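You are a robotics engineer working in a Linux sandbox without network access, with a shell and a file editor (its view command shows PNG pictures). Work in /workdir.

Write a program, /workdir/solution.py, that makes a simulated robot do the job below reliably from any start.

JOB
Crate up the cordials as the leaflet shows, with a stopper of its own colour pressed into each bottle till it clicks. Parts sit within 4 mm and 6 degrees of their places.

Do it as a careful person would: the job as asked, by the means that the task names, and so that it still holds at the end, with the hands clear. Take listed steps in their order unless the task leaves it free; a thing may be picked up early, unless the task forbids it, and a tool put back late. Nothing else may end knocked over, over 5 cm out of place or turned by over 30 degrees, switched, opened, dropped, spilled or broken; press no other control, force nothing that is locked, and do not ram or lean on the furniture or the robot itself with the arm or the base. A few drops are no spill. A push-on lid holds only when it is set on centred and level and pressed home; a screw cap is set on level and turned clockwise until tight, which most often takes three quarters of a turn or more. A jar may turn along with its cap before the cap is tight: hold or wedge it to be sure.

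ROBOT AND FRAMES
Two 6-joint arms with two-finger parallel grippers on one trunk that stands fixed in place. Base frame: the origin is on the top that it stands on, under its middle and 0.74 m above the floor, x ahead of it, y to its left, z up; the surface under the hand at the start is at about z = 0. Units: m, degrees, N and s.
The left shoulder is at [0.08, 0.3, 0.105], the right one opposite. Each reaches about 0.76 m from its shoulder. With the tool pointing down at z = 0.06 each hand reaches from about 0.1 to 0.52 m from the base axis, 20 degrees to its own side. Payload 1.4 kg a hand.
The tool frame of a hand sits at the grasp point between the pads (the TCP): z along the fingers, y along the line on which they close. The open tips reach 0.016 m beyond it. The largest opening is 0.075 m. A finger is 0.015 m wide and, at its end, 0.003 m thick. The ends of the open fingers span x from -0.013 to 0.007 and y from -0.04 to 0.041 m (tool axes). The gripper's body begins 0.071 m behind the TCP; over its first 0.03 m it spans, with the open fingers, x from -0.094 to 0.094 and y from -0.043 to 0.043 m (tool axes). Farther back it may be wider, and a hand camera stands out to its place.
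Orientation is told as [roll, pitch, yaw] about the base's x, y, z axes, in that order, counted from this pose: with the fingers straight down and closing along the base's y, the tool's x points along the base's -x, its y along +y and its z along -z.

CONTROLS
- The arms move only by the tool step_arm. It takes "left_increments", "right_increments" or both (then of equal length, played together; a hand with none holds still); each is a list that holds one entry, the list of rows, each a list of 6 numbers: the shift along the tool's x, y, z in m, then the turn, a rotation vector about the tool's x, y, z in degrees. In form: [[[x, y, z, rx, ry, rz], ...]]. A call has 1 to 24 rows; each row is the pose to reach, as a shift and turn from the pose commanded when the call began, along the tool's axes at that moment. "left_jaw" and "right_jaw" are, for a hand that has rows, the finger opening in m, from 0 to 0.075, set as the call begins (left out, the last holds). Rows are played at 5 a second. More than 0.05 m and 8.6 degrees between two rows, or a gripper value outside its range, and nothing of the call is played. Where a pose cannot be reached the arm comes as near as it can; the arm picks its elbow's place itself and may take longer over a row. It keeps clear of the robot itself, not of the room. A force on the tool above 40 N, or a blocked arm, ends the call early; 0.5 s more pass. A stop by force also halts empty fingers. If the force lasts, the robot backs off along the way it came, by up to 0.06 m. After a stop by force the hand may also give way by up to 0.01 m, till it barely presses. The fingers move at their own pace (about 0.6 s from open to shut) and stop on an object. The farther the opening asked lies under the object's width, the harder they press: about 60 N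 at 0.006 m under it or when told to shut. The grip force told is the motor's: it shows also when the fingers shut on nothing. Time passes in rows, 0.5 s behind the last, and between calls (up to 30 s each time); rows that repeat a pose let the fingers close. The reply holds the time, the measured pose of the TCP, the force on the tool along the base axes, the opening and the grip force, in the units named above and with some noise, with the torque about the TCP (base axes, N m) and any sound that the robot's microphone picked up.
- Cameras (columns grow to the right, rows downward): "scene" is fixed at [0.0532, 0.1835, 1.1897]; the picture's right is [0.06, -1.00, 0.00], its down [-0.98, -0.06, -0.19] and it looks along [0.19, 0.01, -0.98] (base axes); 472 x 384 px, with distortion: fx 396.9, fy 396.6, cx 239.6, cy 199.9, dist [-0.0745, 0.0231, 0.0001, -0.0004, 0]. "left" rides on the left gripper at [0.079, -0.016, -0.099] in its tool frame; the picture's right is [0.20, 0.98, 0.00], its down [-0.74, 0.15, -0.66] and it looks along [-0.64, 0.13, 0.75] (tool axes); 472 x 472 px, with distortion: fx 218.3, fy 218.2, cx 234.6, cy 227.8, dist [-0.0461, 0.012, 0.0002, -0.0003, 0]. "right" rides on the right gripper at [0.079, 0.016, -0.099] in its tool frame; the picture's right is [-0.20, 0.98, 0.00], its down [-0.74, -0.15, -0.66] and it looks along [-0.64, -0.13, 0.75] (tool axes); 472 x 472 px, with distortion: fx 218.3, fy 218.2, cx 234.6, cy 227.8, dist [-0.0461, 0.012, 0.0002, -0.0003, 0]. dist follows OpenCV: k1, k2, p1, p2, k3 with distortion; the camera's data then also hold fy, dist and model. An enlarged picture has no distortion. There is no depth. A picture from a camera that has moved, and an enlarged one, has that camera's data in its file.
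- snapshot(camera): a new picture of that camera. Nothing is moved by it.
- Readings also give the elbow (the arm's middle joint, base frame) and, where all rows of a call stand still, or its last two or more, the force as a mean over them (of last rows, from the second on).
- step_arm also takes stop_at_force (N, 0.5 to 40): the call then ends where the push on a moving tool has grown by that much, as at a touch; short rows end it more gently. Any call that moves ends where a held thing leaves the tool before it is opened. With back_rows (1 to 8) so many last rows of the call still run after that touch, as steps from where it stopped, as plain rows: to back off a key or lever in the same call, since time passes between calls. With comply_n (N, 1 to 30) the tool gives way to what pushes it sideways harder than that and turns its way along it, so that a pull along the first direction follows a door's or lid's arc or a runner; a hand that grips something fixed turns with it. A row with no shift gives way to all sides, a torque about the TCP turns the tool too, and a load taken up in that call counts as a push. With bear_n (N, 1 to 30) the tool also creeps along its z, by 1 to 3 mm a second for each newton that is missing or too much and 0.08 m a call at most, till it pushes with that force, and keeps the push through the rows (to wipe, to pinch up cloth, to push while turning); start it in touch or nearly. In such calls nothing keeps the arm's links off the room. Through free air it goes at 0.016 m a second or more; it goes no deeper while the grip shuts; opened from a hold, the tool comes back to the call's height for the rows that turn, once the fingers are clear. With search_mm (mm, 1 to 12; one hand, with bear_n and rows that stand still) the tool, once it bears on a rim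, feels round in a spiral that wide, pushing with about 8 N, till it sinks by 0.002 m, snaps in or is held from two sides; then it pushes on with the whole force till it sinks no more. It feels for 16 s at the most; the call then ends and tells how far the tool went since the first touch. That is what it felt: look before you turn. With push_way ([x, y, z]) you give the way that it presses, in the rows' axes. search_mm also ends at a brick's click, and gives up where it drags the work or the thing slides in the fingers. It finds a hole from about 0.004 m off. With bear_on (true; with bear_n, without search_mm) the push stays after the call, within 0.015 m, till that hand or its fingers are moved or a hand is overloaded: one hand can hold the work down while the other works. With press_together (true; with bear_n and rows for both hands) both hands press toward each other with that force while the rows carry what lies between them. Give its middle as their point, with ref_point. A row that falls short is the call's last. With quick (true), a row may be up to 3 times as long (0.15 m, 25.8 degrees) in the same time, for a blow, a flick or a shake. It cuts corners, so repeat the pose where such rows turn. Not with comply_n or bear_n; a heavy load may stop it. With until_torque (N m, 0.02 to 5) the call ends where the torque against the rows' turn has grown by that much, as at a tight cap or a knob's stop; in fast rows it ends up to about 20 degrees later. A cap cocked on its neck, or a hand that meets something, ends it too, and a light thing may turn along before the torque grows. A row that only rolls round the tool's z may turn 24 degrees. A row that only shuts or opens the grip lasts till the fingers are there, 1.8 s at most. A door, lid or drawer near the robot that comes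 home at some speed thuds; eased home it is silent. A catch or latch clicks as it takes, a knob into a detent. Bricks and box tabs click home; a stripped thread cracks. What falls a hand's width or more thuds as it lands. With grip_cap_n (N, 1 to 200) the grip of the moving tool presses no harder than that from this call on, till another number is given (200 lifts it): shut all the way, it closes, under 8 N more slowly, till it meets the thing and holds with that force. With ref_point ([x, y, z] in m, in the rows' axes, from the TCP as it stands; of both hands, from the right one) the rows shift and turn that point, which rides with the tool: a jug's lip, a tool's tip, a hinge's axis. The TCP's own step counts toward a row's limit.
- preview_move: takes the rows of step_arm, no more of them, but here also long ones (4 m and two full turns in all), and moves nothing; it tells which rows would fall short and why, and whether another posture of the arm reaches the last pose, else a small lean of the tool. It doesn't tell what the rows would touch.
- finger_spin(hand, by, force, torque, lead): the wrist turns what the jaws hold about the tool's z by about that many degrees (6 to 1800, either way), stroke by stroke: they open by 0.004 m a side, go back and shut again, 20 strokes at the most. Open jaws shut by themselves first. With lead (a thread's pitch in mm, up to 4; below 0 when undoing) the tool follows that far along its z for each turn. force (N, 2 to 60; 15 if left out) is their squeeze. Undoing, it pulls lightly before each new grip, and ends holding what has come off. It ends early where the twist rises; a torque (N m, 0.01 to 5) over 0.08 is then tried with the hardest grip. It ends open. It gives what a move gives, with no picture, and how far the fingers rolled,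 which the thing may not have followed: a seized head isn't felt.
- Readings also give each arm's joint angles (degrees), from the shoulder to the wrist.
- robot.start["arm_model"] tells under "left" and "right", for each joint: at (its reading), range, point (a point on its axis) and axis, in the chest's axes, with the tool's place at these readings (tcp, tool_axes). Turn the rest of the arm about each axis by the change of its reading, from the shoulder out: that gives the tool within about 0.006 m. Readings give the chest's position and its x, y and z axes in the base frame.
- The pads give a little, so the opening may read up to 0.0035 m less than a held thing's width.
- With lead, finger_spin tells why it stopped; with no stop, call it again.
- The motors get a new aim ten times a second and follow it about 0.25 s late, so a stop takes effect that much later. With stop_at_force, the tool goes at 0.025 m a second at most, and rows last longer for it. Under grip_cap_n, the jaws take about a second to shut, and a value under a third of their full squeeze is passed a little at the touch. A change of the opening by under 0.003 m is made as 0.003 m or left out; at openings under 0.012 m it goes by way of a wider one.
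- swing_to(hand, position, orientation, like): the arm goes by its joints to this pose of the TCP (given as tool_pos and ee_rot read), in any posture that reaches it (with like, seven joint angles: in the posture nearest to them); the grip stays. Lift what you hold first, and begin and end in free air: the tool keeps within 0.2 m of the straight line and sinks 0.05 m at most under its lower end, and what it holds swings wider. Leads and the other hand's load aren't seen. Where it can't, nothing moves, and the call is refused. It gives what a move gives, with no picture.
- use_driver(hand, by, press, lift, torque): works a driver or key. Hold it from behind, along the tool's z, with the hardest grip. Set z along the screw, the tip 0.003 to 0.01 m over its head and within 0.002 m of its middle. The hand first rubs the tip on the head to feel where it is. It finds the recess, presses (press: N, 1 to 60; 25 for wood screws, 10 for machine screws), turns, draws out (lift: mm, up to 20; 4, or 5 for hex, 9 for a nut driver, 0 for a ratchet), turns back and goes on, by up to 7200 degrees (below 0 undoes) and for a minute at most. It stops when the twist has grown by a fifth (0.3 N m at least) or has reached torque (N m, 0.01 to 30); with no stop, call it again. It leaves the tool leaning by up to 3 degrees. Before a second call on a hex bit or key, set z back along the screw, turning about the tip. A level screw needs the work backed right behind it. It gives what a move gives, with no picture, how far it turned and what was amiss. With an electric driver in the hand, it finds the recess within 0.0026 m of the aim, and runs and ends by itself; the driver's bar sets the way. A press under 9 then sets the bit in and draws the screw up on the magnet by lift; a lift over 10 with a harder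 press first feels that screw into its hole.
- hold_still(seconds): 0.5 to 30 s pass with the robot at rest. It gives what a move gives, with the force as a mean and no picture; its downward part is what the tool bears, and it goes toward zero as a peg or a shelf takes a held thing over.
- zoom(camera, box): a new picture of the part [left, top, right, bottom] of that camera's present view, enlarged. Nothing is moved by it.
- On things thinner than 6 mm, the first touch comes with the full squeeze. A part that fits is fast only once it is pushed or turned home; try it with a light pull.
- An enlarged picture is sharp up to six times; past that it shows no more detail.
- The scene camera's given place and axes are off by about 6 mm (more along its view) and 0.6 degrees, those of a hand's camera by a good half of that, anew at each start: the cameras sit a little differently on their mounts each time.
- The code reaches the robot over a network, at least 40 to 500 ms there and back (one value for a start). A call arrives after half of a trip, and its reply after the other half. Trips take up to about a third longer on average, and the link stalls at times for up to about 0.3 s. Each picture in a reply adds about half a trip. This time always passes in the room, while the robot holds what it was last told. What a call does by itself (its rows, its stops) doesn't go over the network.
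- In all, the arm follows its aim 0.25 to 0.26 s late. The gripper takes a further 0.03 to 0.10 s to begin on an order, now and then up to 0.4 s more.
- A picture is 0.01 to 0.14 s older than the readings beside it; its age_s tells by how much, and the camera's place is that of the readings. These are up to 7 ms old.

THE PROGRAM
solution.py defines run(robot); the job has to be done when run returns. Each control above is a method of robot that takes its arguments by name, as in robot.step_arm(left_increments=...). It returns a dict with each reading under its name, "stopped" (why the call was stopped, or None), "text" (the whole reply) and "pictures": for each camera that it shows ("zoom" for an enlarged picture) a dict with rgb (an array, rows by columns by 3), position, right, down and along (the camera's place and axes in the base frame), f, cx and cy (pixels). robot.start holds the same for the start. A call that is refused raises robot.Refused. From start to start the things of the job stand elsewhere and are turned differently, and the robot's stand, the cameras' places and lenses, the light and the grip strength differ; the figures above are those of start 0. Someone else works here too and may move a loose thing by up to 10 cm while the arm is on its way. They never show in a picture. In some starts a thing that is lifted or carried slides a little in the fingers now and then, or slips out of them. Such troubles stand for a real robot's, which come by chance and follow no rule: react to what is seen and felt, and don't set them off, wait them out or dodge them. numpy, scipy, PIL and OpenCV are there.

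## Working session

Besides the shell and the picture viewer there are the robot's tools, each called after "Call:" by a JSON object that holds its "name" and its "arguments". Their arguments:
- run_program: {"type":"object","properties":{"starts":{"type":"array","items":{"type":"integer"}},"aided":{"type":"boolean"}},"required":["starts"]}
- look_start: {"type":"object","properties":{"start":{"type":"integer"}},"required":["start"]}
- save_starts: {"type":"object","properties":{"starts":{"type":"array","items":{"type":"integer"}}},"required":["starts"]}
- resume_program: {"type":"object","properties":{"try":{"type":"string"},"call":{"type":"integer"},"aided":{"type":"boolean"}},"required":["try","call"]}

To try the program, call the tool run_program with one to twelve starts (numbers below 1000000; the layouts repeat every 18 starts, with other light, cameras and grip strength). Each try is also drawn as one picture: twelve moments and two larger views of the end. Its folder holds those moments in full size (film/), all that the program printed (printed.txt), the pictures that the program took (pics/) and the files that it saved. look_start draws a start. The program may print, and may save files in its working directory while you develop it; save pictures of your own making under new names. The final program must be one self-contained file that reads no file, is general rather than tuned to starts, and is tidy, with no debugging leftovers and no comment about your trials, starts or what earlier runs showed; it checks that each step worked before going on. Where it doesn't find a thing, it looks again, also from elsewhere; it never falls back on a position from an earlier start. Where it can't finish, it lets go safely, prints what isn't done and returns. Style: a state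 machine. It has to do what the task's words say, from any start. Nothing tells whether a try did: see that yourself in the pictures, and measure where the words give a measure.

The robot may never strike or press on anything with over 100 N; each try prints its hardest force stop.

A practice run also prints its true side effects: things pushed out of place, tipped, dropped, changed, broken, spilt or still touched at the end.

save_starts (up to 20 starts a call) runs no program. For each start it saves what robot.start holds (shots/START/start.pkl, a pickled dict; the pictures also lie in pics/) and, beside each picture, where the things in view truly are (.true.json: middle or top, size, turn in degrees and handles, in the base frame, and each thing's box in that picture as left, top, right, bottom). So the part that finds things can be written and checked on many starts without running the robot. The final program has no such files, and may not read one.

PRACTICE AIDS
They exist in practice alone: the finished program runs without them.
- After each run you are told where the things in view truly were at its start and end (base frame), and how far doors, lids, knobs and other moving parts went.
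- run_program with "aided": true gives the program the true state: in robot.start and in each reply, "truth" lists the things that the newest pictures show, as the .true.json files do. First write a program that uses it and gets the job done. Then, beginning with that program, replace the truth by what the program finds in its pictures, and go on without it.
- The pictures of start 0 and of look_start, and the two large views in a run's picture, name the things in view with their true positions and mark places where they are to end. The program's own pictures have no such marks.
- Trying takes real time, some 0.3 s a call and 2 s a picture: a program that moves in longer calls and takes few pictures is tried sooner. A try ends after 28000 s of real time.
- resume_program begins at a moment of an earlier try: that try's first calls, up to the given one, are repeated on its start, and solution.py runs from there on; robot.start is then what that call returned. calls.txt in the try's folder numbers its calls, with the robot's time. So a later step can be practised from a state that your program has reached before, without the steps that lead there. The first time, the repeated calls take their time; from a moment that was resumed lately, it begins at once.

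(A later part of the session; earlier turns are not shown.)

View /workdir/tmp/a.png

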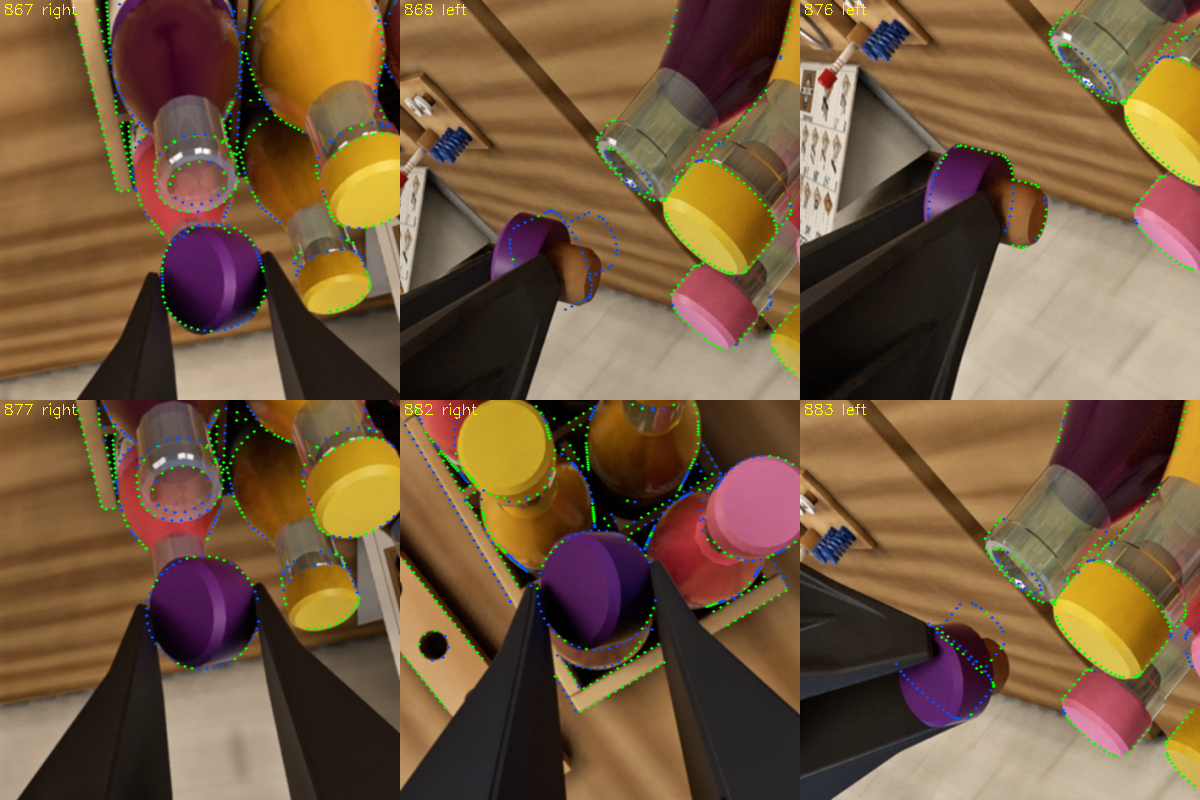

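```bash
cd /workdir; ./lg 027_start84 1009 1056 | cut -c1-170 | head -60; ./lg 027_start84 956 990 | cut -c1-170 | grep -v BETTER | head -30
```

```text
1009 fit scene 
1009 FOUND plum stopper scene [ 231.8 -374.6 14.5] err[16.8 12.4 -0.5] tilt 0.0/0
1010 fit scene stopper n28 s0.45 err[16.8 11.8 -0.5] tilt 0.0/0
1021 fit scene stopper n12 s0.59 err[16.7 11.9 -0.5] tilt 0.0/0
1024 fit left 0.42 0.57 0.25 0.39 0.33 0.45 0.48 0.42 0.46 0.43 0.36 0.66 0.51
1026 fit left 0.55 0.46 0.33 0.30 0.44 0.18 0.43 0.40 0.31 0.59 0.31 0.34 0.48 0.44
1029 fit left 0.43 0.45 0.30 0.35 0.31 0.32 0.44 0.34 0.45 0.28 0.23 0.66 0.31
1032 fit right 0.47 0.38 0.44 0.31 0.26 0.32 0.29 0.27 0.35 0.51 0.45 0.50 0.25 0.07 0.59 0.22
1035 fit right 0.69 0.46 0.40 0.29 0.14 0.54 0.55 0.43 0.50 0.39 0.35 0.39 0.41
1037 fit right 0.58 0.44 0.43 0.26 0.38 0.12 0.34 0.25 0.41 0.49 0.36 0.25 0.32 0.33
1037 CHOOSE
1037 APPROACH plum stopper [ 231.6 -375. 14.5] right lean 28 [ 0. 0. 26.4] price 3.9 to [ 352.6 -262.2 158.2]
1038 go left [-68. 13. -24. -31. 35. 35.] miss [ 0. 0.6 -1.7]
1039 go right [-14. -25. 11. -11. -21. -42.] miss [-9.3 2.2 -5.1]
1040 fit scene 0.64 0.52 0.38 0.58 0.43 0.45 0.44 0.26 0.39 0.45 0.46 0.79 0.16 0.07 0.21 0.09
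1041 fit right 0.83 0.34
1042 go right [-14. -27. 49. -42. -20. -42.] miss [-10.2 3.4 -0.6]
1042 REACH
1043 fit right stopper n71 s0.53 err[15.8 12.9 -0.6] tilt 0.0/0
1044 glide r miss [-10.1 2.8 -1.9] push 0.0 F [3. 1. 2.] jaw 52.4 tilt 2.5
1045 glide r miss [-9.7 2.8 -3.1] push 0.0 F [-0. -0. 1.] jaw 52.4 tilt 2.7
1046 glide r miss [-8.1 2.1 -2.4] push 0.0 F [ 1. -0. 2.] jaw 52.4 tilt 2.1
1047 glide r miss [-6.5 1.7 0. ] push 0.0 F [-2. 1. -2.] jaw 52.4 tilt 1.2
1048 glide r miss [-4.6 1.1 -0.5] push 0.0 F [-1. 2. -1.] jaw 52.4 tilt 1.3
1049 glide r miss [-3.6 0.7 0. ] push 0.0 F [1. 0. 1.] jaw 52.4 tilt 0.8
1050 glide r miss [-3.8 0.6 -1.3] push 0.0 F [ 1. -0. 2.] jaw 52.4 tilt 0.9
1051 fit right stopper n71 s0.64 err[16.1 11.9 -0.6] tilt 0.0/0
1052 glide r miss [-1.3 0.5 -0.1] push 0.0 F [-1. 0. -1.] jaw 52.4 tilt 0.1
1053 glide r miss [ 0.2 -0.1 0.4] push 0.0 F [-2. 2. 0.] jaw 52.4 tilt 0.2
1053 GRASP
1054 LIFT
1055 glide r miss [ 1. -0.7 -0.1] h -131.4 push 0.0 F [-0. 0. -2.] jaw 29.0 tilt 0.2
1056 fit right stopper n65 s0.70 err[15. 10.6 -0.5] tilt 1.0/0 miss [-119.5 -113.5 -131.1]
 956 fit scene 0.62 0.51 0.47 0.57 0.42 0.42 0.43 0.28 0.27 0.36 0.42 0.80 0.06 0.07 0.18 0.05
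 956 CARRY
 958 go right [-54. -13. 45. -22. 19. -42.] miss [ 0.8 1.5 -0.3]
 958 ALIGN
 959 fit scene 0.73 0.57 0.50 0.61 0.43 0.46 0.44 0.31 0.32 0.37 0.43 0.10 0.80 0.06 0.08 0.16 0.05
 960 fit right 0.42 0.00
 962 fit right stopper n44 s0.01 err[ 7.5 3.1 -1.9] tilt 0.3/91 miss [ 2.6 1. 31.6]
 962 fit scene stopper n15 s0.03 err[ 7.4 3. -1.9] tilt 0.3/91 miss [ 2.6 1. 31.6]
 962 fit right stopper n28 s0.08 err[ 12.2 10. -28.8] tilt 2.5/91 miss [7.3 7.2 4.7]
 962 fit scene stopper n17 s0.60 err[ 12.3 9.9 -28.7] tilt 2.7/91 miss [7.4 7.1 4.9]
 962 fit right stopper n46 s0.01 err[ 8.2 6.4 -3.6] tilt 0.4/91 miss [ 3.3 4.4 29.9]
 962 fit scene stopper n15 s0.02 err[ 8.2 6.4 -3.7] tilt 0.4/91 miss [ 3.3 4.4 29.8]
 963 glide r miss [ 0.9 -0.7 0.2] h 20.2 push 0.0 F [-0. 3. -2.] jaw 14.5 tilt 0.3
 964 glide r miss [ 0.6 -0.7 0.6] h 20.6 push 0.0 F [1. 1. 1.] jaw 14.5 tilt 0.4
 965 glide r miss [-0.3 0.6 0.2] h 20.2 push 0.0 F [-0. -0. 1.] jaw 14.5 tilt 0.3
 966 fit right stopper n40 s0.14 err[ 12.5 10.9 -28.7] tilt 0.3/91 miss [ 0.6 -0.1 19.8]
 966 fit right stopper n37 s0.14 err[ 13.2 15. -30.3] tilt 0.5/91 miss [ 1.2 4. 18.2]
 966 fit right stopper n49 s0.34 err[ 14.1 11.8 -48.5] tilt 3.5/91 miss [2.1 1.6 0.1]
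 967 glide r miss [ 0. -1.6 -0.4] h 19.6 push 0.0 F [-0. -1. -2.] jaw 14.5 tilt 0.3
 968 glide r miss [ 0.6 -2.3 0.6] h 20.6 push 0.0 F [-0. -1. 0.] jaw 14.5 tilt 0.5
 969 glide r miss [-0.4 0.4 -0.5] h 19.5 push 0.0 F [-2. 1. 1.] jaw 14.5 tilt 0.3
 971 fit right stopper n52 s0.25 err[ 13.9 8.5 -48.5] tilt 1.4/92 miss [ 1. 0.8 19. ]
 971 fit scene stopper n22 s0.28 err[ 14.2 8.7 -46.3] tilt 0.7/92 miss [ 1.3 0.8 21.2]
 971 fit right stopper n53 s0.29 err[ 13.2 6.6 -67. ] tilt 6.8/92 miss [-0.4 -3.1 0.6]
 971 fit scene stopper n21 s0.31 err[ 13.5 5.9 -67.8] tilt 7.2/92 miss [-0.1 -3.8 -0.2]
 971 fit right stopper n52 s0.24 err[ 14. 8.6 -49.6] tilt 0.4/92 miss [ 1.1 0.6 17.9]
 971 fit scene stopper n22 s0.33 err[ 14.7 8.4 -48.2] tilt 1.2/92 miss [ 1.5 0.2 19.3]
 971 fit right stopper n54 s0.31 err[ 13.9 8.3 -57.6] tilt 2.5/92 miss [ 0.8 -0.4 10. ]
 971 fit scene stopper n22 s0.34 err[ 14.3 7.4 -57.5] tilt 2.8/92 miss [ 1.1 -1.2 10. ]
 972 glide r miss [ 4.8 -11.1 -5.3] h 14.7 push 0.0 F [ 0. 3. -1.] jaw 14.5 tilt 2.7
```

```bash
cd /workdir; ls; wc -l src/*.py; cat src/job.py
```

```text
build.py
dev.py
lg
log.txt
mont.py
pics
py
runs
shots
solution.py
src
src_019
src_021
src_022
src_025
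start0
tmp
   204 src/belief.py
   140 src/geom.py
   463 src/job.py
   114 src/kin.py
    33 src/kin0.py
    17 src/lab.py
   349 src/look.py
   197 src/plan.py
   226 src/rig.py
   302 src/shapes.py
   142 src/space.py
   354 src/survey.py
   219 src/vision.py
  2760 total
from plan import *

# ---------------------------------------------------------------- the job


class Place(Spot):
    """Where a part belongs, and the part once it is there."""

    def __init__(self, kind, flavour, local, bearer, entries):
        super().__init__(local, bearer, entries)
        self.kind, self.flavour, self.thing, self.reseats = kind, flavour, None, 0
        self.name = f"{flavour} {kind}" if flavour else kind

    def seats(self, thing):
        """Whether a thing is seen to sit in this place."""
        T, leeway = inv(self.pose) @ thing.pose, 1 + 0.3 * self.reseats
        shift = apply(T, UP * thing.shape.height / 2) - UP * thing.shape.height / 2
        return norm(shift[:2]) < 0.004 * leeway and shift[2] < 0.003 * leeway and tilt_of(T) < 5 * DEG


class Job:
    """The state machine: each state does one step, checks it, and returns the next state.

    prepare > search > choose > approach > reach > grasp > lift > carry > align > lower > (press) > release > verify,
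    and on with choose till inspect > report. The crate goes grasp > draw > release. A trouble leads to recover, and
    too many in a row lead to give_up.
    """
    MOST_TROUBLES, MOST_LEGS = 9, 80
    MOST_PUSH = {"long divider": 9, "short divider": 9, "bottle": 5, "stopper": 5}
    SNAP_PUSHES = (20, 28, 36, 44, 52)

    def __init__(self, robot):
        self.rig = Rig(robot)
        self.survey, self.pilot = Survey(self.rig), Pilot(self.rig)
        self.lookout = Lookout(self.rig, self.pilot, self.survey)
        self.crate, self.crate_home = self.survey.crate, None
        self.stages, self.leg, self.legs, self.troubles = [], None, 0, 0

    def run(self):
        state = self.prepare
        while state:
            try:
                state = state()
            except (Trouble, ValueError, IndexError) as trouble:
                print(f"Trouble: {trouble}.")
                self.troubles += 1
                if self.troubles < self.MOST_TROUBLES:
                    state = self.recover
                else:
                    state = self.give_up if self.troubles < self.MOST_TROUBLES + 3 else self.report

    # -- getting to know the table

    def prepare(self):
        for arm in self.rig.arms.values():
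            self.pilot.rise(arm)
        return self.search

    def search(self):
        """Looks for all that is missing. A missing stopper does not hold up the steps before its own."""
        crate_sought = not self.crate.found
        self.lookout.hunt()
        if crate_sought and self.crate.found:
            self.crate_home = self.crate.pose
            self.stages = self.stages or self.lay_out()
        missing = [thing.name for thing in self.survey.missing() if thing.kind != "stopper"]
        if missing:
            raise Trouble("not found: " + ", ".join(missing))
        if self.leg and self.leg.arm.load:
            self.aim_leg()
            self.post_other_arm(self.leg.arm.joints)
            return self.carry
        return self.choose

    def lay_out(self):
        """The places in the leaflet's order. The row that is farther from the nearer arm is the back row."""
        crate = self.crate
        foot = min((arm.foot.value[:3, 3] for arm in self.rig.arms.values()), key=lambda p: norm(p - crate.middle))
        far_x, far_y = np.where(apply(inv(crate.pose), foot)[:2] > 0, -1, 1)
        wall, slot = Crate.height - Crate.floor, Divider.height - Divider.slot_end
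        stages = [[Place("long divider", None, pose(UP * Crate.floor), crate, (wall,))],
                  [Place("short divider", None, flat_pose(side * Crate.row, 0, np.pi / 2, Crate.floor), crate,
                         (Divider.height, wall, slot)) for side in (far_x, -far_x)]]
        for row in (far_y, -far_y):
            stages.append([Place("bottle", ("apple", "rhubarb", "plum")[k * row],
                                 pose((k * Crate.pitch, row * Crate.row, Crate.floor)), crate, (Divider.height, wall))
                           for k in (far_x, 0, -far_x)])
        return stages + [[Place("stopper", cell.flavour, pose(UP * 0.1505), None, (Stopper.plug,))
                          for cell in stages[2] + stages[3]]]

    def places(self):
        return [place for stage in self.stages for place in stage]

    # -- choosing the next move

    def candidates(self, place):
        """The parts that may go into a place: one that is there already, else all of its kind that are left."""
        used = [other.thing for other in self.places()]
        things = [thing for thing in self.rig.known() if thing.name == place.name and thing not in used]
        return [thing for thing in things if norm((thing.pose - place.pose)[:3, 3]) < 0.025] or things

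    def best_legs(self, place):
        """Legs for this place and for the next one of its kind, with the parts shared out in the cheapest way."""
        alike = [other for other in self.places() if other.name == place.name and not other.thing]
        places = sorted(alike, key=lambda other: other is not place)
        planners = [Planner(self.rig, thing) for thing in self.candidates(place)]
        legs = [[planner.first_leg(goal) for goal in places[:len(planners)]] for planner in planners]
        choices = [[row[0]] + other[1:] for row, other in zip(legs, legs[::-1])]
        return min(choices, key=lambda choice: (choice[0] is None, sum(map(price_of, choice))), default=[None])

    def packed_bottles(self):
        """Stand-ins for the bottles as they will be in the crate."""
        return [(Bottle(cell.flavour), cell.pose) for cell in self.stages[2] + self.stages[3]]

    def hemmed_stoppers(self):
        """The stoppers beside the crate, with the price of taking each now and once the bottles are in."""
        for stopper in self.survey.stoppers:
            if stopper.known and stopper.bearer is None and norm(stopper.middle - self.crate.middle) < 0.2:
                planners = Planner(self.rig, stopper), Planner(self.rig, stopper, self.packed_bottles())
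                yield stopper, *(min(planner.table(spot_of(stopper)).min(), NO_WAY) for planner in planners)

    def rescue_leg(self):
        """A leg that takes a stopper out into the open, before the bottles would bar the way to it."""
        for stopper, now, later in self.hemmed_stoppers():
            if later > now + 4:
                planner, packed = Planner(self.rig, stopper), Planner(self.rig, stopper, self.packed_bottles())
                spots = planner.free_spots(12, stopper.shape.halts(1))
                spots.sort(key=lambda spot: spot.price + packed.table(spot).min() + planner.table(spot).min())
                return next(filter(None, map(planner.first_leg, spots[:3])), None)
        return None

    def crate_leg(self):
        """A short pull on the crate that brings the dividers' places and the stoppers within easy reach."""
        crate, now = self.crate, self.crate.pose
        places = {place.name: place for place in self.stages[0] + self.stages[1] if not place.thing}.values()

        def price(T):
            crate.place.value = T
            prices = [price_of(leg) for place in places for leg in self.best_legs(place)]
            prices += [min(early + 4, later) for _, early, later in self.hemmed_stoppers()]
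            crate.place.value = now
            return sum(max(price - 3, 0) for price in prices)

        least, best, planner = price(now) - 2.5, None, Planner(self.rig, crate)
        shifts = np.r_[np.zeros((1, 3)), circle(0.037, 0, np.radians([180, 135, -135, 90, -90, 0])),
                       circle(0.024, 0, np.radians([0, 90, 180, 270]))]
        turns = turn(2, np.radians([0, 12, -12, 23, -23]))
        for T in [pose(shift) @ self.crate_home @ turned for turned in turns for shift in shifts]:
            way = [now @ twist(untwist(inv(now) @ T) * share) for share in (0.35, 0.7, 1)]
            if least > 0 and min(map(planner.room, way)) > min(0.012, planner.room(now) - 0.002):
                cost = price(T)
                leg = planner.first_leg(Spot(T)) if cost < least else None
                if leg and cost + max(leg.price - 4, 0) < least:
                    least, best = cost + max(leg.price - 4, 0) - 0.3, leg
        return best

    def choose(self):
        """Plans the next leg of the first stage that is not complete."""
        for cell, mouth in zip(self.stages[2] + self.stages[3], self.stages[4]):
            mouth.bearer = cell.thing
        wanting = next(filter(None, ([place for place in stage if not place.thing] for stage in self.stages)), None)
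        if self.leg and self.leg.failures:
            self.leg.thing.failed_ways.append((self.leg.arm, self.leg.hold))
        self.leg, self.legs = None, self.legs + 1
        if not wanting:
            return self.inspect
        if self.legs > self.MOST_LEGS:
            return self.give_up
        if "divider" in wanting[0].kind:
            self.leg = self.crate_leg()
        if wanting[0].kind != "stopper":
            self.leg = self.leg or self.rescue_leg()
        for place in sorted(wanting, key=lambda place: place.reseats * place.in_neck):
            self.leg = self.leg or self.best_legs(place)[0]
        if not self.leg:
            for thing in self.candidates(wanting[0]):
                if thing.bearer is None:
                    self.survey.lose(thing)
            raise Trouble(f"no way is found to bring the {wanting[0].name} to its place")
        return self.approach

    # -- taking a thing

    def taking_pose(self, height=0.0):
        """The tool's pose with the fingers round the thing, or so high above that."""
        return lifted(self.leg.thing.pose @ self.leg.taking @ self.leg.hold.tool, height)

    def setting_pose(self, height=0.0):
        """The tool's pose with the thing at its target, or so high above that."""
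        leg = self.leg
        tool = inv(leg.thing.place.value) if leg.arm.load else leg.hold.tool
        return lifted(leg.target.pose @ leg.setting @ leg.slant @ tool, height)

    def target_points(self):
        """The corners of a box about the place where the held thing enters its target."""
        target, span = self.leg.target, np.array([-1, 1]) * (0.02 if self.leg.thing.kind == "stopper" else 0.04)
        return apply(target.pose, corners(span, span, target.rise + span / 2))

    def post_other_arm(self, *postures):
        """Has the other arm watch the target, clear of these postures and of the way on from the last of them."""
        leg, arm = self.leg, self.leg.arm
        goal = arm.posture_for(self.setting_pose(leg.target.rise))
        busy = np.r_[postures, np.linspace(postures[-1], goal, 5)]
        self.lookout.stand_by(self.rig.other(arm), busy, self.target_points(), sample_points(leg.thing))

    def approach(self):
        """Brings the hand over the thing, and looks on the way whether anything has been moved."""
        leg, arm = self.leg, self.leg.arm
        hover = arm.posture_for(self.taking_pose(HOVER))
        over = self.pilot.overhead(arm, hover)
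        self.post_other_arm(arm.joints, over, hover)
        self.pilot.fly(arm, over, leg.hold.opening)
        if not self.lookout.all_in_place(("scene", arm.hand)):
            return self.search
        if self.has_moved():
            return self.choose
        self.pilot.go(arm, hover)
        return self.reach

    def has_moved(self):
        """Whether the thing is no longer as the leg was planned for."""
        change = untwist(inv(self.leg.planned) @ self.leg.thing.pose)
        return norm(change[:3]) > 0.012 or norm(change[3:]) > 12 * DEG

    def reach(self):
        """From just above the thing, makes sure of it and puts the fingers round it."""
        arm, thing = self.leg.arm, self.leg.thing
        if sum(self.lookout.look([thing], (arm.hand, "scene"), thorough=True)[thing]) <= 0:
            self.survey.lose(thing.root)
            raise Trouble(f"the {thing.name} is not where it was")
        if self.has_moved():
            return self.choose
        arm.settle(self.taking_pose(HOVER), tolerance=0.002)
        arm.glide(self.taking_pose(), 0.008)
        verdicts = self.lookout.look([thing], (arm.hand,), strict=not self.leg.source.in_neck)[thing]
        if sum(verdicts) < 0 or arm.distance_to(self.taking_pose()) > 0.015:
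            raise Trouble(f"the {thing.name} is not between the fingers")
        arm.settle(self.taking_pose(), tolerance=0.001)
        if arm.distance_to(self.taking_pose()) > 0.006:
            raise Trouble(f"the fingers do not get round the {thing.name}")
        return self.grasp

    def grasp(self):
        """Shuts the fingers, and checks the grip by their opening."""
        leg, arm, thing, hold = self.leg, self.leg.arm, self.leg.thing, self.leg.hold
        pads = pose(apply(inv(hold.tool), hold.point))
        off = untwist(inv(arm.pose @ pads) @ self.taking_pose() @ pads) * [1, 0, 1, 0, 1, 0]
        arm.grip(0.0)
        if abs(arm.jaw - hold.width + 0.001) > min(0.005, 0.45 * hold.width):
            raise Trouble(f"the fingers did not close on the {thing.name}")
        thing.put(arm.pose @ pads @ twist(off) @ inv(pads) @ inv(hold.tool),
                  spread([0.0015, 0.0003, 0.0015], np.radians([0.7, 2, 0.7])), arm, arm.pose @ pads)
        arm.load, arm.held_width, self.rig.heard = thing, arm.jaw, ""
        set_in = leg.source.in_neck and leg.source.bearer is leg.target.bearer and leg.target.reseats < 2
        if set_in and tilt_of(thing.pose) < 10 * DEG:
            leg.setting = turn(2, yaw_of(inv(leg.target.pose) @ thing.pose))
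            return self.lower
        return self.draw if thing is self.crate else self.lift

    def draw(self):
        """Draws the crate over the table."""
        arm, rim = self.leg.arm, apply(self.crate.place.value, corners((-0.09, 0.09), (0,), (Crate.height,)))
        for _ in range(3):
            arm.glide(self.setting_pose(), 0.006)
            self.lookout.look([self.crate], (arm.hand, "scene"))
            if norm(arm.miss(self.setting_pose(), rim)).max() < 0.004:
                break
        self.leg.target = Spot(flat_pose(*self.crate.pose[:2, 3], yaw_of(self.crate.pose)))
        return self.release

    def lift(self):
        """Lifts the held thing clear of the spot that it is at, and checks how it is held."""
        leg, arm, thing = self.leg, self.leg.arm, self.leg.thing
        spot = min((leg.source, leg.target), key=lambda spot: norm((spot.pose - thing.pose)[:2, 3]))
        lack = (spot.pose - thing.pose)[2, 3] + spot.rise + 0.006
        arm.glide(lifted(arm.pose, np.clip(lack, 0.002, 0.1)), 0.008, push=0, learn=0)
        verdicts = self.lookout.look([thing], CAMERAS if leg.failures else (arm.hand, "scene"), strict=True)[thing]
        if sum(verdicts) < 0 and not leg.retreats:
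            raise Trouble(f"the {thing.name} is not seen in the fingers")
        if thing.kind == "bottle" and spot is leg.source and leg.slide > 0.008:
            print(f"The {thing.name} has slid in the fingers and is taken anew.")
            leg.target, leg.setting, leg.slant = leg.source, leg.taking, np.eye(4)
            return self.lower
        return self.carry if self.lookout.all_in_place(("scene",)) and self.crate.found else self.search

    # -- setting a thing down

    def aim_leg(self):
        """Aims the held thing at its target or, where that has proved too hard, at any spot that takes it."""
        leg, planner = self.leg, Planner(self.rig, self.leg.thing)
        if leg.retreats or not planner.redirect(leg, [leg.target]):
            leg.failures = max(leg.failures, leg.MOST_FAILURES)
            if not planner.redirect(leg, [leg.source] + planner.free_spots(24, leg.thing.shape.halts())):
                raise Trouble(f"the {leg.thing.name} can't be set down as it is held")

    def carry(self):
        leg, arm = self.leg, self.leg.arm
        self.aim_leg()
        postures = self.pilot.space(arm).solve(self.setting_pose(leg.target.rise + np.array([0.012, 0.006, 0])))
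        self.pilot.go(arm, postures[np.isnan(postures[:, 0]).argmin()])
        return self.align

    def key_points(self):
        """The points of the held thing that have to be in line, in the tool's frame."""
        half = getattr(self.leg.thing.shape, "half", 0.0)
        return apply(self.leg.thing.place.value, [(-half, 0, 0), (half, 0, 0)])

    def height(self):
        """How far the held thing is above its target."""
        return self.leg.arm.miss(self.setting_pose(), self.key_points())[:, 2].mean()

    def align(self):
        """Measures the held thing against its target, and corrects till it is right above it."""
        leg, arm, bearer = self.leg, self.leg.arm, self.leg.target.bearer
        if not self.lookout.all_in_place(("scene",) if bearer else ("scene", arm.hand)):
            return self.search
        for _ in range(4):
            things, X = [leg.thing] + [bearer] * bool(bearer), np.r_[sample_points(leg.thing), self.target_points()]
            verdicts = self.lookout.look(things, (arm.hand, OTHER[arm.hand], "scene"), X, strict=True)
            if sum(verdicts[leg.thing]) < 0 and not leg.retreats:
                raise Trouble(f"the {leg.thing.name} is not seen in the fingers")
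            if bearer and sum(verdicts[bearer]) + sum(verdicts[bearer.root]) < 0:
                self.survey.lose(bearer.root)
                return self.search
            miss = arm.miss(self.setting_pose(leg.target.rise), self.key_points())
            if norm(miss[:, :2]).max() > 0.025:
                raise Trouble(f"the {leg.thing.name} is far off its target")
            arm.settle(self.setting_pose(leg.target.rise), self.key_points())
            if norm(miss).max() < 0.003:
                break
        return self.lower

    def lower(self):
        """Lowers the held thing step by step. Where it is held up, it is by turns pushed a little and aimed anew."""
        leg, arm, points = self.leg, self.leg.arm, self.key_points()
        wanted = lowest = self.height()
        tries, aside = 0, np.eye(4)
        for _ in range(45):
            height, off = self.height(), norm(arm.miss(aside @ self.setting_pose(), points)[:, :2].mean(0))
            lowest, tries = (height, 0) if height < lowest - 0.005 else (lowest, tries)
            if tries > 6 or height < -0.008:
                break
            if height - wanted < 0.005:  # it follows: go on, in short steps past each entry
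                wanted = min(wanted, height + 0.002)
                entry = max(entry for entry in (*leg.target.entries, 0.0, -1.0) if entry - 0.004 < wanted)
                wanted = max(wanted - 0.024, min(entry + 0.003, wanted - 0.005)) if entry >= 0 else wanted - 0.005
                in_the_open = wanted > leg.target.entries[0]
                arm.glide(aside @ self.setting_pose(wanted), 0.006, learn=0.5 * in_the_open, push=0)
            elif height < (0.03 if leg.retreats and not leg.target.bearer else 0.007):  # it has landed
                arm.glide(self.setting_pose(height - 0.002), learn=0, push=5)
                return self.press if leg.target.in_neck and leg.finishes else self.release
            elif arm.push == 0 and off < 0.0025:  # it is held up though in line
                wanted, push = height - 0.007, min(1 + 1.5 * tries, self.MOST_PUSH[leg.thing.kind])
                arm.glide(aside @ self.setting_pose(wanted), 0.006, learn=0, push=push)
            else:
                wanted, tries = height + 0.005, tries + 1
                aside = pose(circle(0.002 * (tries > 1), 0, np.array([2.4 * tries]))[0])
                arm.glide(aside @ self.setting_pose(wanted), learn=0, push=0)
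                arm.settle(aside @ self.setting_pose(wanted), points, 0.001)
                wanted = self.height()
        raise Trouble(f"the {leg.thing.name} does not go into its place")

    def press(self):
        """Presses a stopper harder and harder till it snaps in."""
        arm = self.leg.arm
        try:
            for push in self.SNAP_PUSHES:
                if not self.rig.heard:
                    arm.pulse(self.setting_pose(self.height()), push)
        except Trouble:
            if arm.lost_load:
                raise
        return self.release

    def release(self):
        leg, arm, thing = self.leg, self.leg.arm, self.leg.thing
        arm.let_go(leg.hold.opening)
        thing.bearer = leg.target.bearer
        self.survey.suppose(thing, leg.target.pose @ leg.setting, 0.6)
        arm.glide(lifted(arm.pose, HOVER), 0.01, learn=0)
        return self.verify

    def verify(self):
        """Checks that the thing sits in its place; for a stopper, that it has clicked."""
        arm, thing, target = self.leg.arm, self.leg.thing, self.leg.target
        if sum(self.lookout.look([thing], (arm.hand, OTHER[arm.hand], "scene"), thorough=True)[thing]) < 0:
            self.survey.lose(thing)
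            raise Trouble(f"the {thing.name} is not seen where it was set down")
        if isinstance(target, Place) and self.leg.finishes:
            if not (self.rig.heard if target.in_neck else target.seats(thing)):
                target.reseats += 1
                raise Trouble(f"the {thing.name} " + ("did not click" if target.in_neck else "does not sit right"))
            thing.seat(target.local[2, 3])
            target.thing, self.troubles = thing, 0
        return self.choose

    # -- when a step has failed

    def recover(self):
        """Goes on with what is still held, else frees the hand."""
        leg = self.leg
        if leg is None:
            return self.search
        arm, leg.failures = leg.arm, leg.failures + 1
        if arm.load and not arm.lost_load and arm.load is not self.crate:
            return self.lift
        dropped = arm.load
        if dropped:
            self.survey.lose(dropped)
        arm.let_go(max(leg.hold.opening, arm.jaw))
        self.pilot.climb(arm)
        if dropped:
            return self.trace
        return self.search if self.survey.missing() else self.choose

    def trace(self):
        """Looks whether what has slipped out came down on the leg's target or source."""
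        leg, thing = self.leg, self.leg.thing
        for spot, turned in ((leg.target, leg.setting), (leg.source, leg.taking)):
            if spot.bearer:
                thing.bearer = spot.bearer
                self.survey.suppose(thing, spot.pose @ turned, 1)
                if sum(self.lookout.look([thing], CAMERAS)[thing]) > 0:
                    return self.choose
                thing.bearer, thing.found = None, False
        return self.search

    # -- the end

    def withdraw(self):
        for arm in self.rig.arms.values():
            self.pilot.fly(arm, HOME + np.eye(6)[0] * SIDE[arm.hand] * 15 * DEG)

    def inspect(self):
        """Takes the hands away and looks the crate over."""
        self.withdraw()
        verdicts = self.lookout.look([place.thing for place in self.places()], CAMERAS)
        for place in self.places():
            if sum(verdicts[place.thing]) < 0:
                place.thing = None
        return self.report

    def give_up(self):
        """Sets down what is held right where it is, and takes the hands away."""
        for arm in self.rig.arms.values():
            wanted = arm.pose
            while arm.load and not arm.lost_load and (arm.pose - wanted)[2, 3] < 0.007:
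                wanted = lifted(wanted, -0.005)
                arm.glide(wanted, learn=0, push=0)
            if arm.load:
                self.survey.lose(arm.load)
                arm.let_go(self.leg.hold.opening)
                self.pilot.rise(arm)
        self.withdraw()
        return self.report

    def report(self):
        undone = [place.name for place in self.places() if not place.thing] if self.stages else ["everything"]
        print(f"Not done: {', '.join(undone)}." if undone else "The crate is packed and all bottles are stoppered.")


def run(robot):
    Job(robot).run()
```

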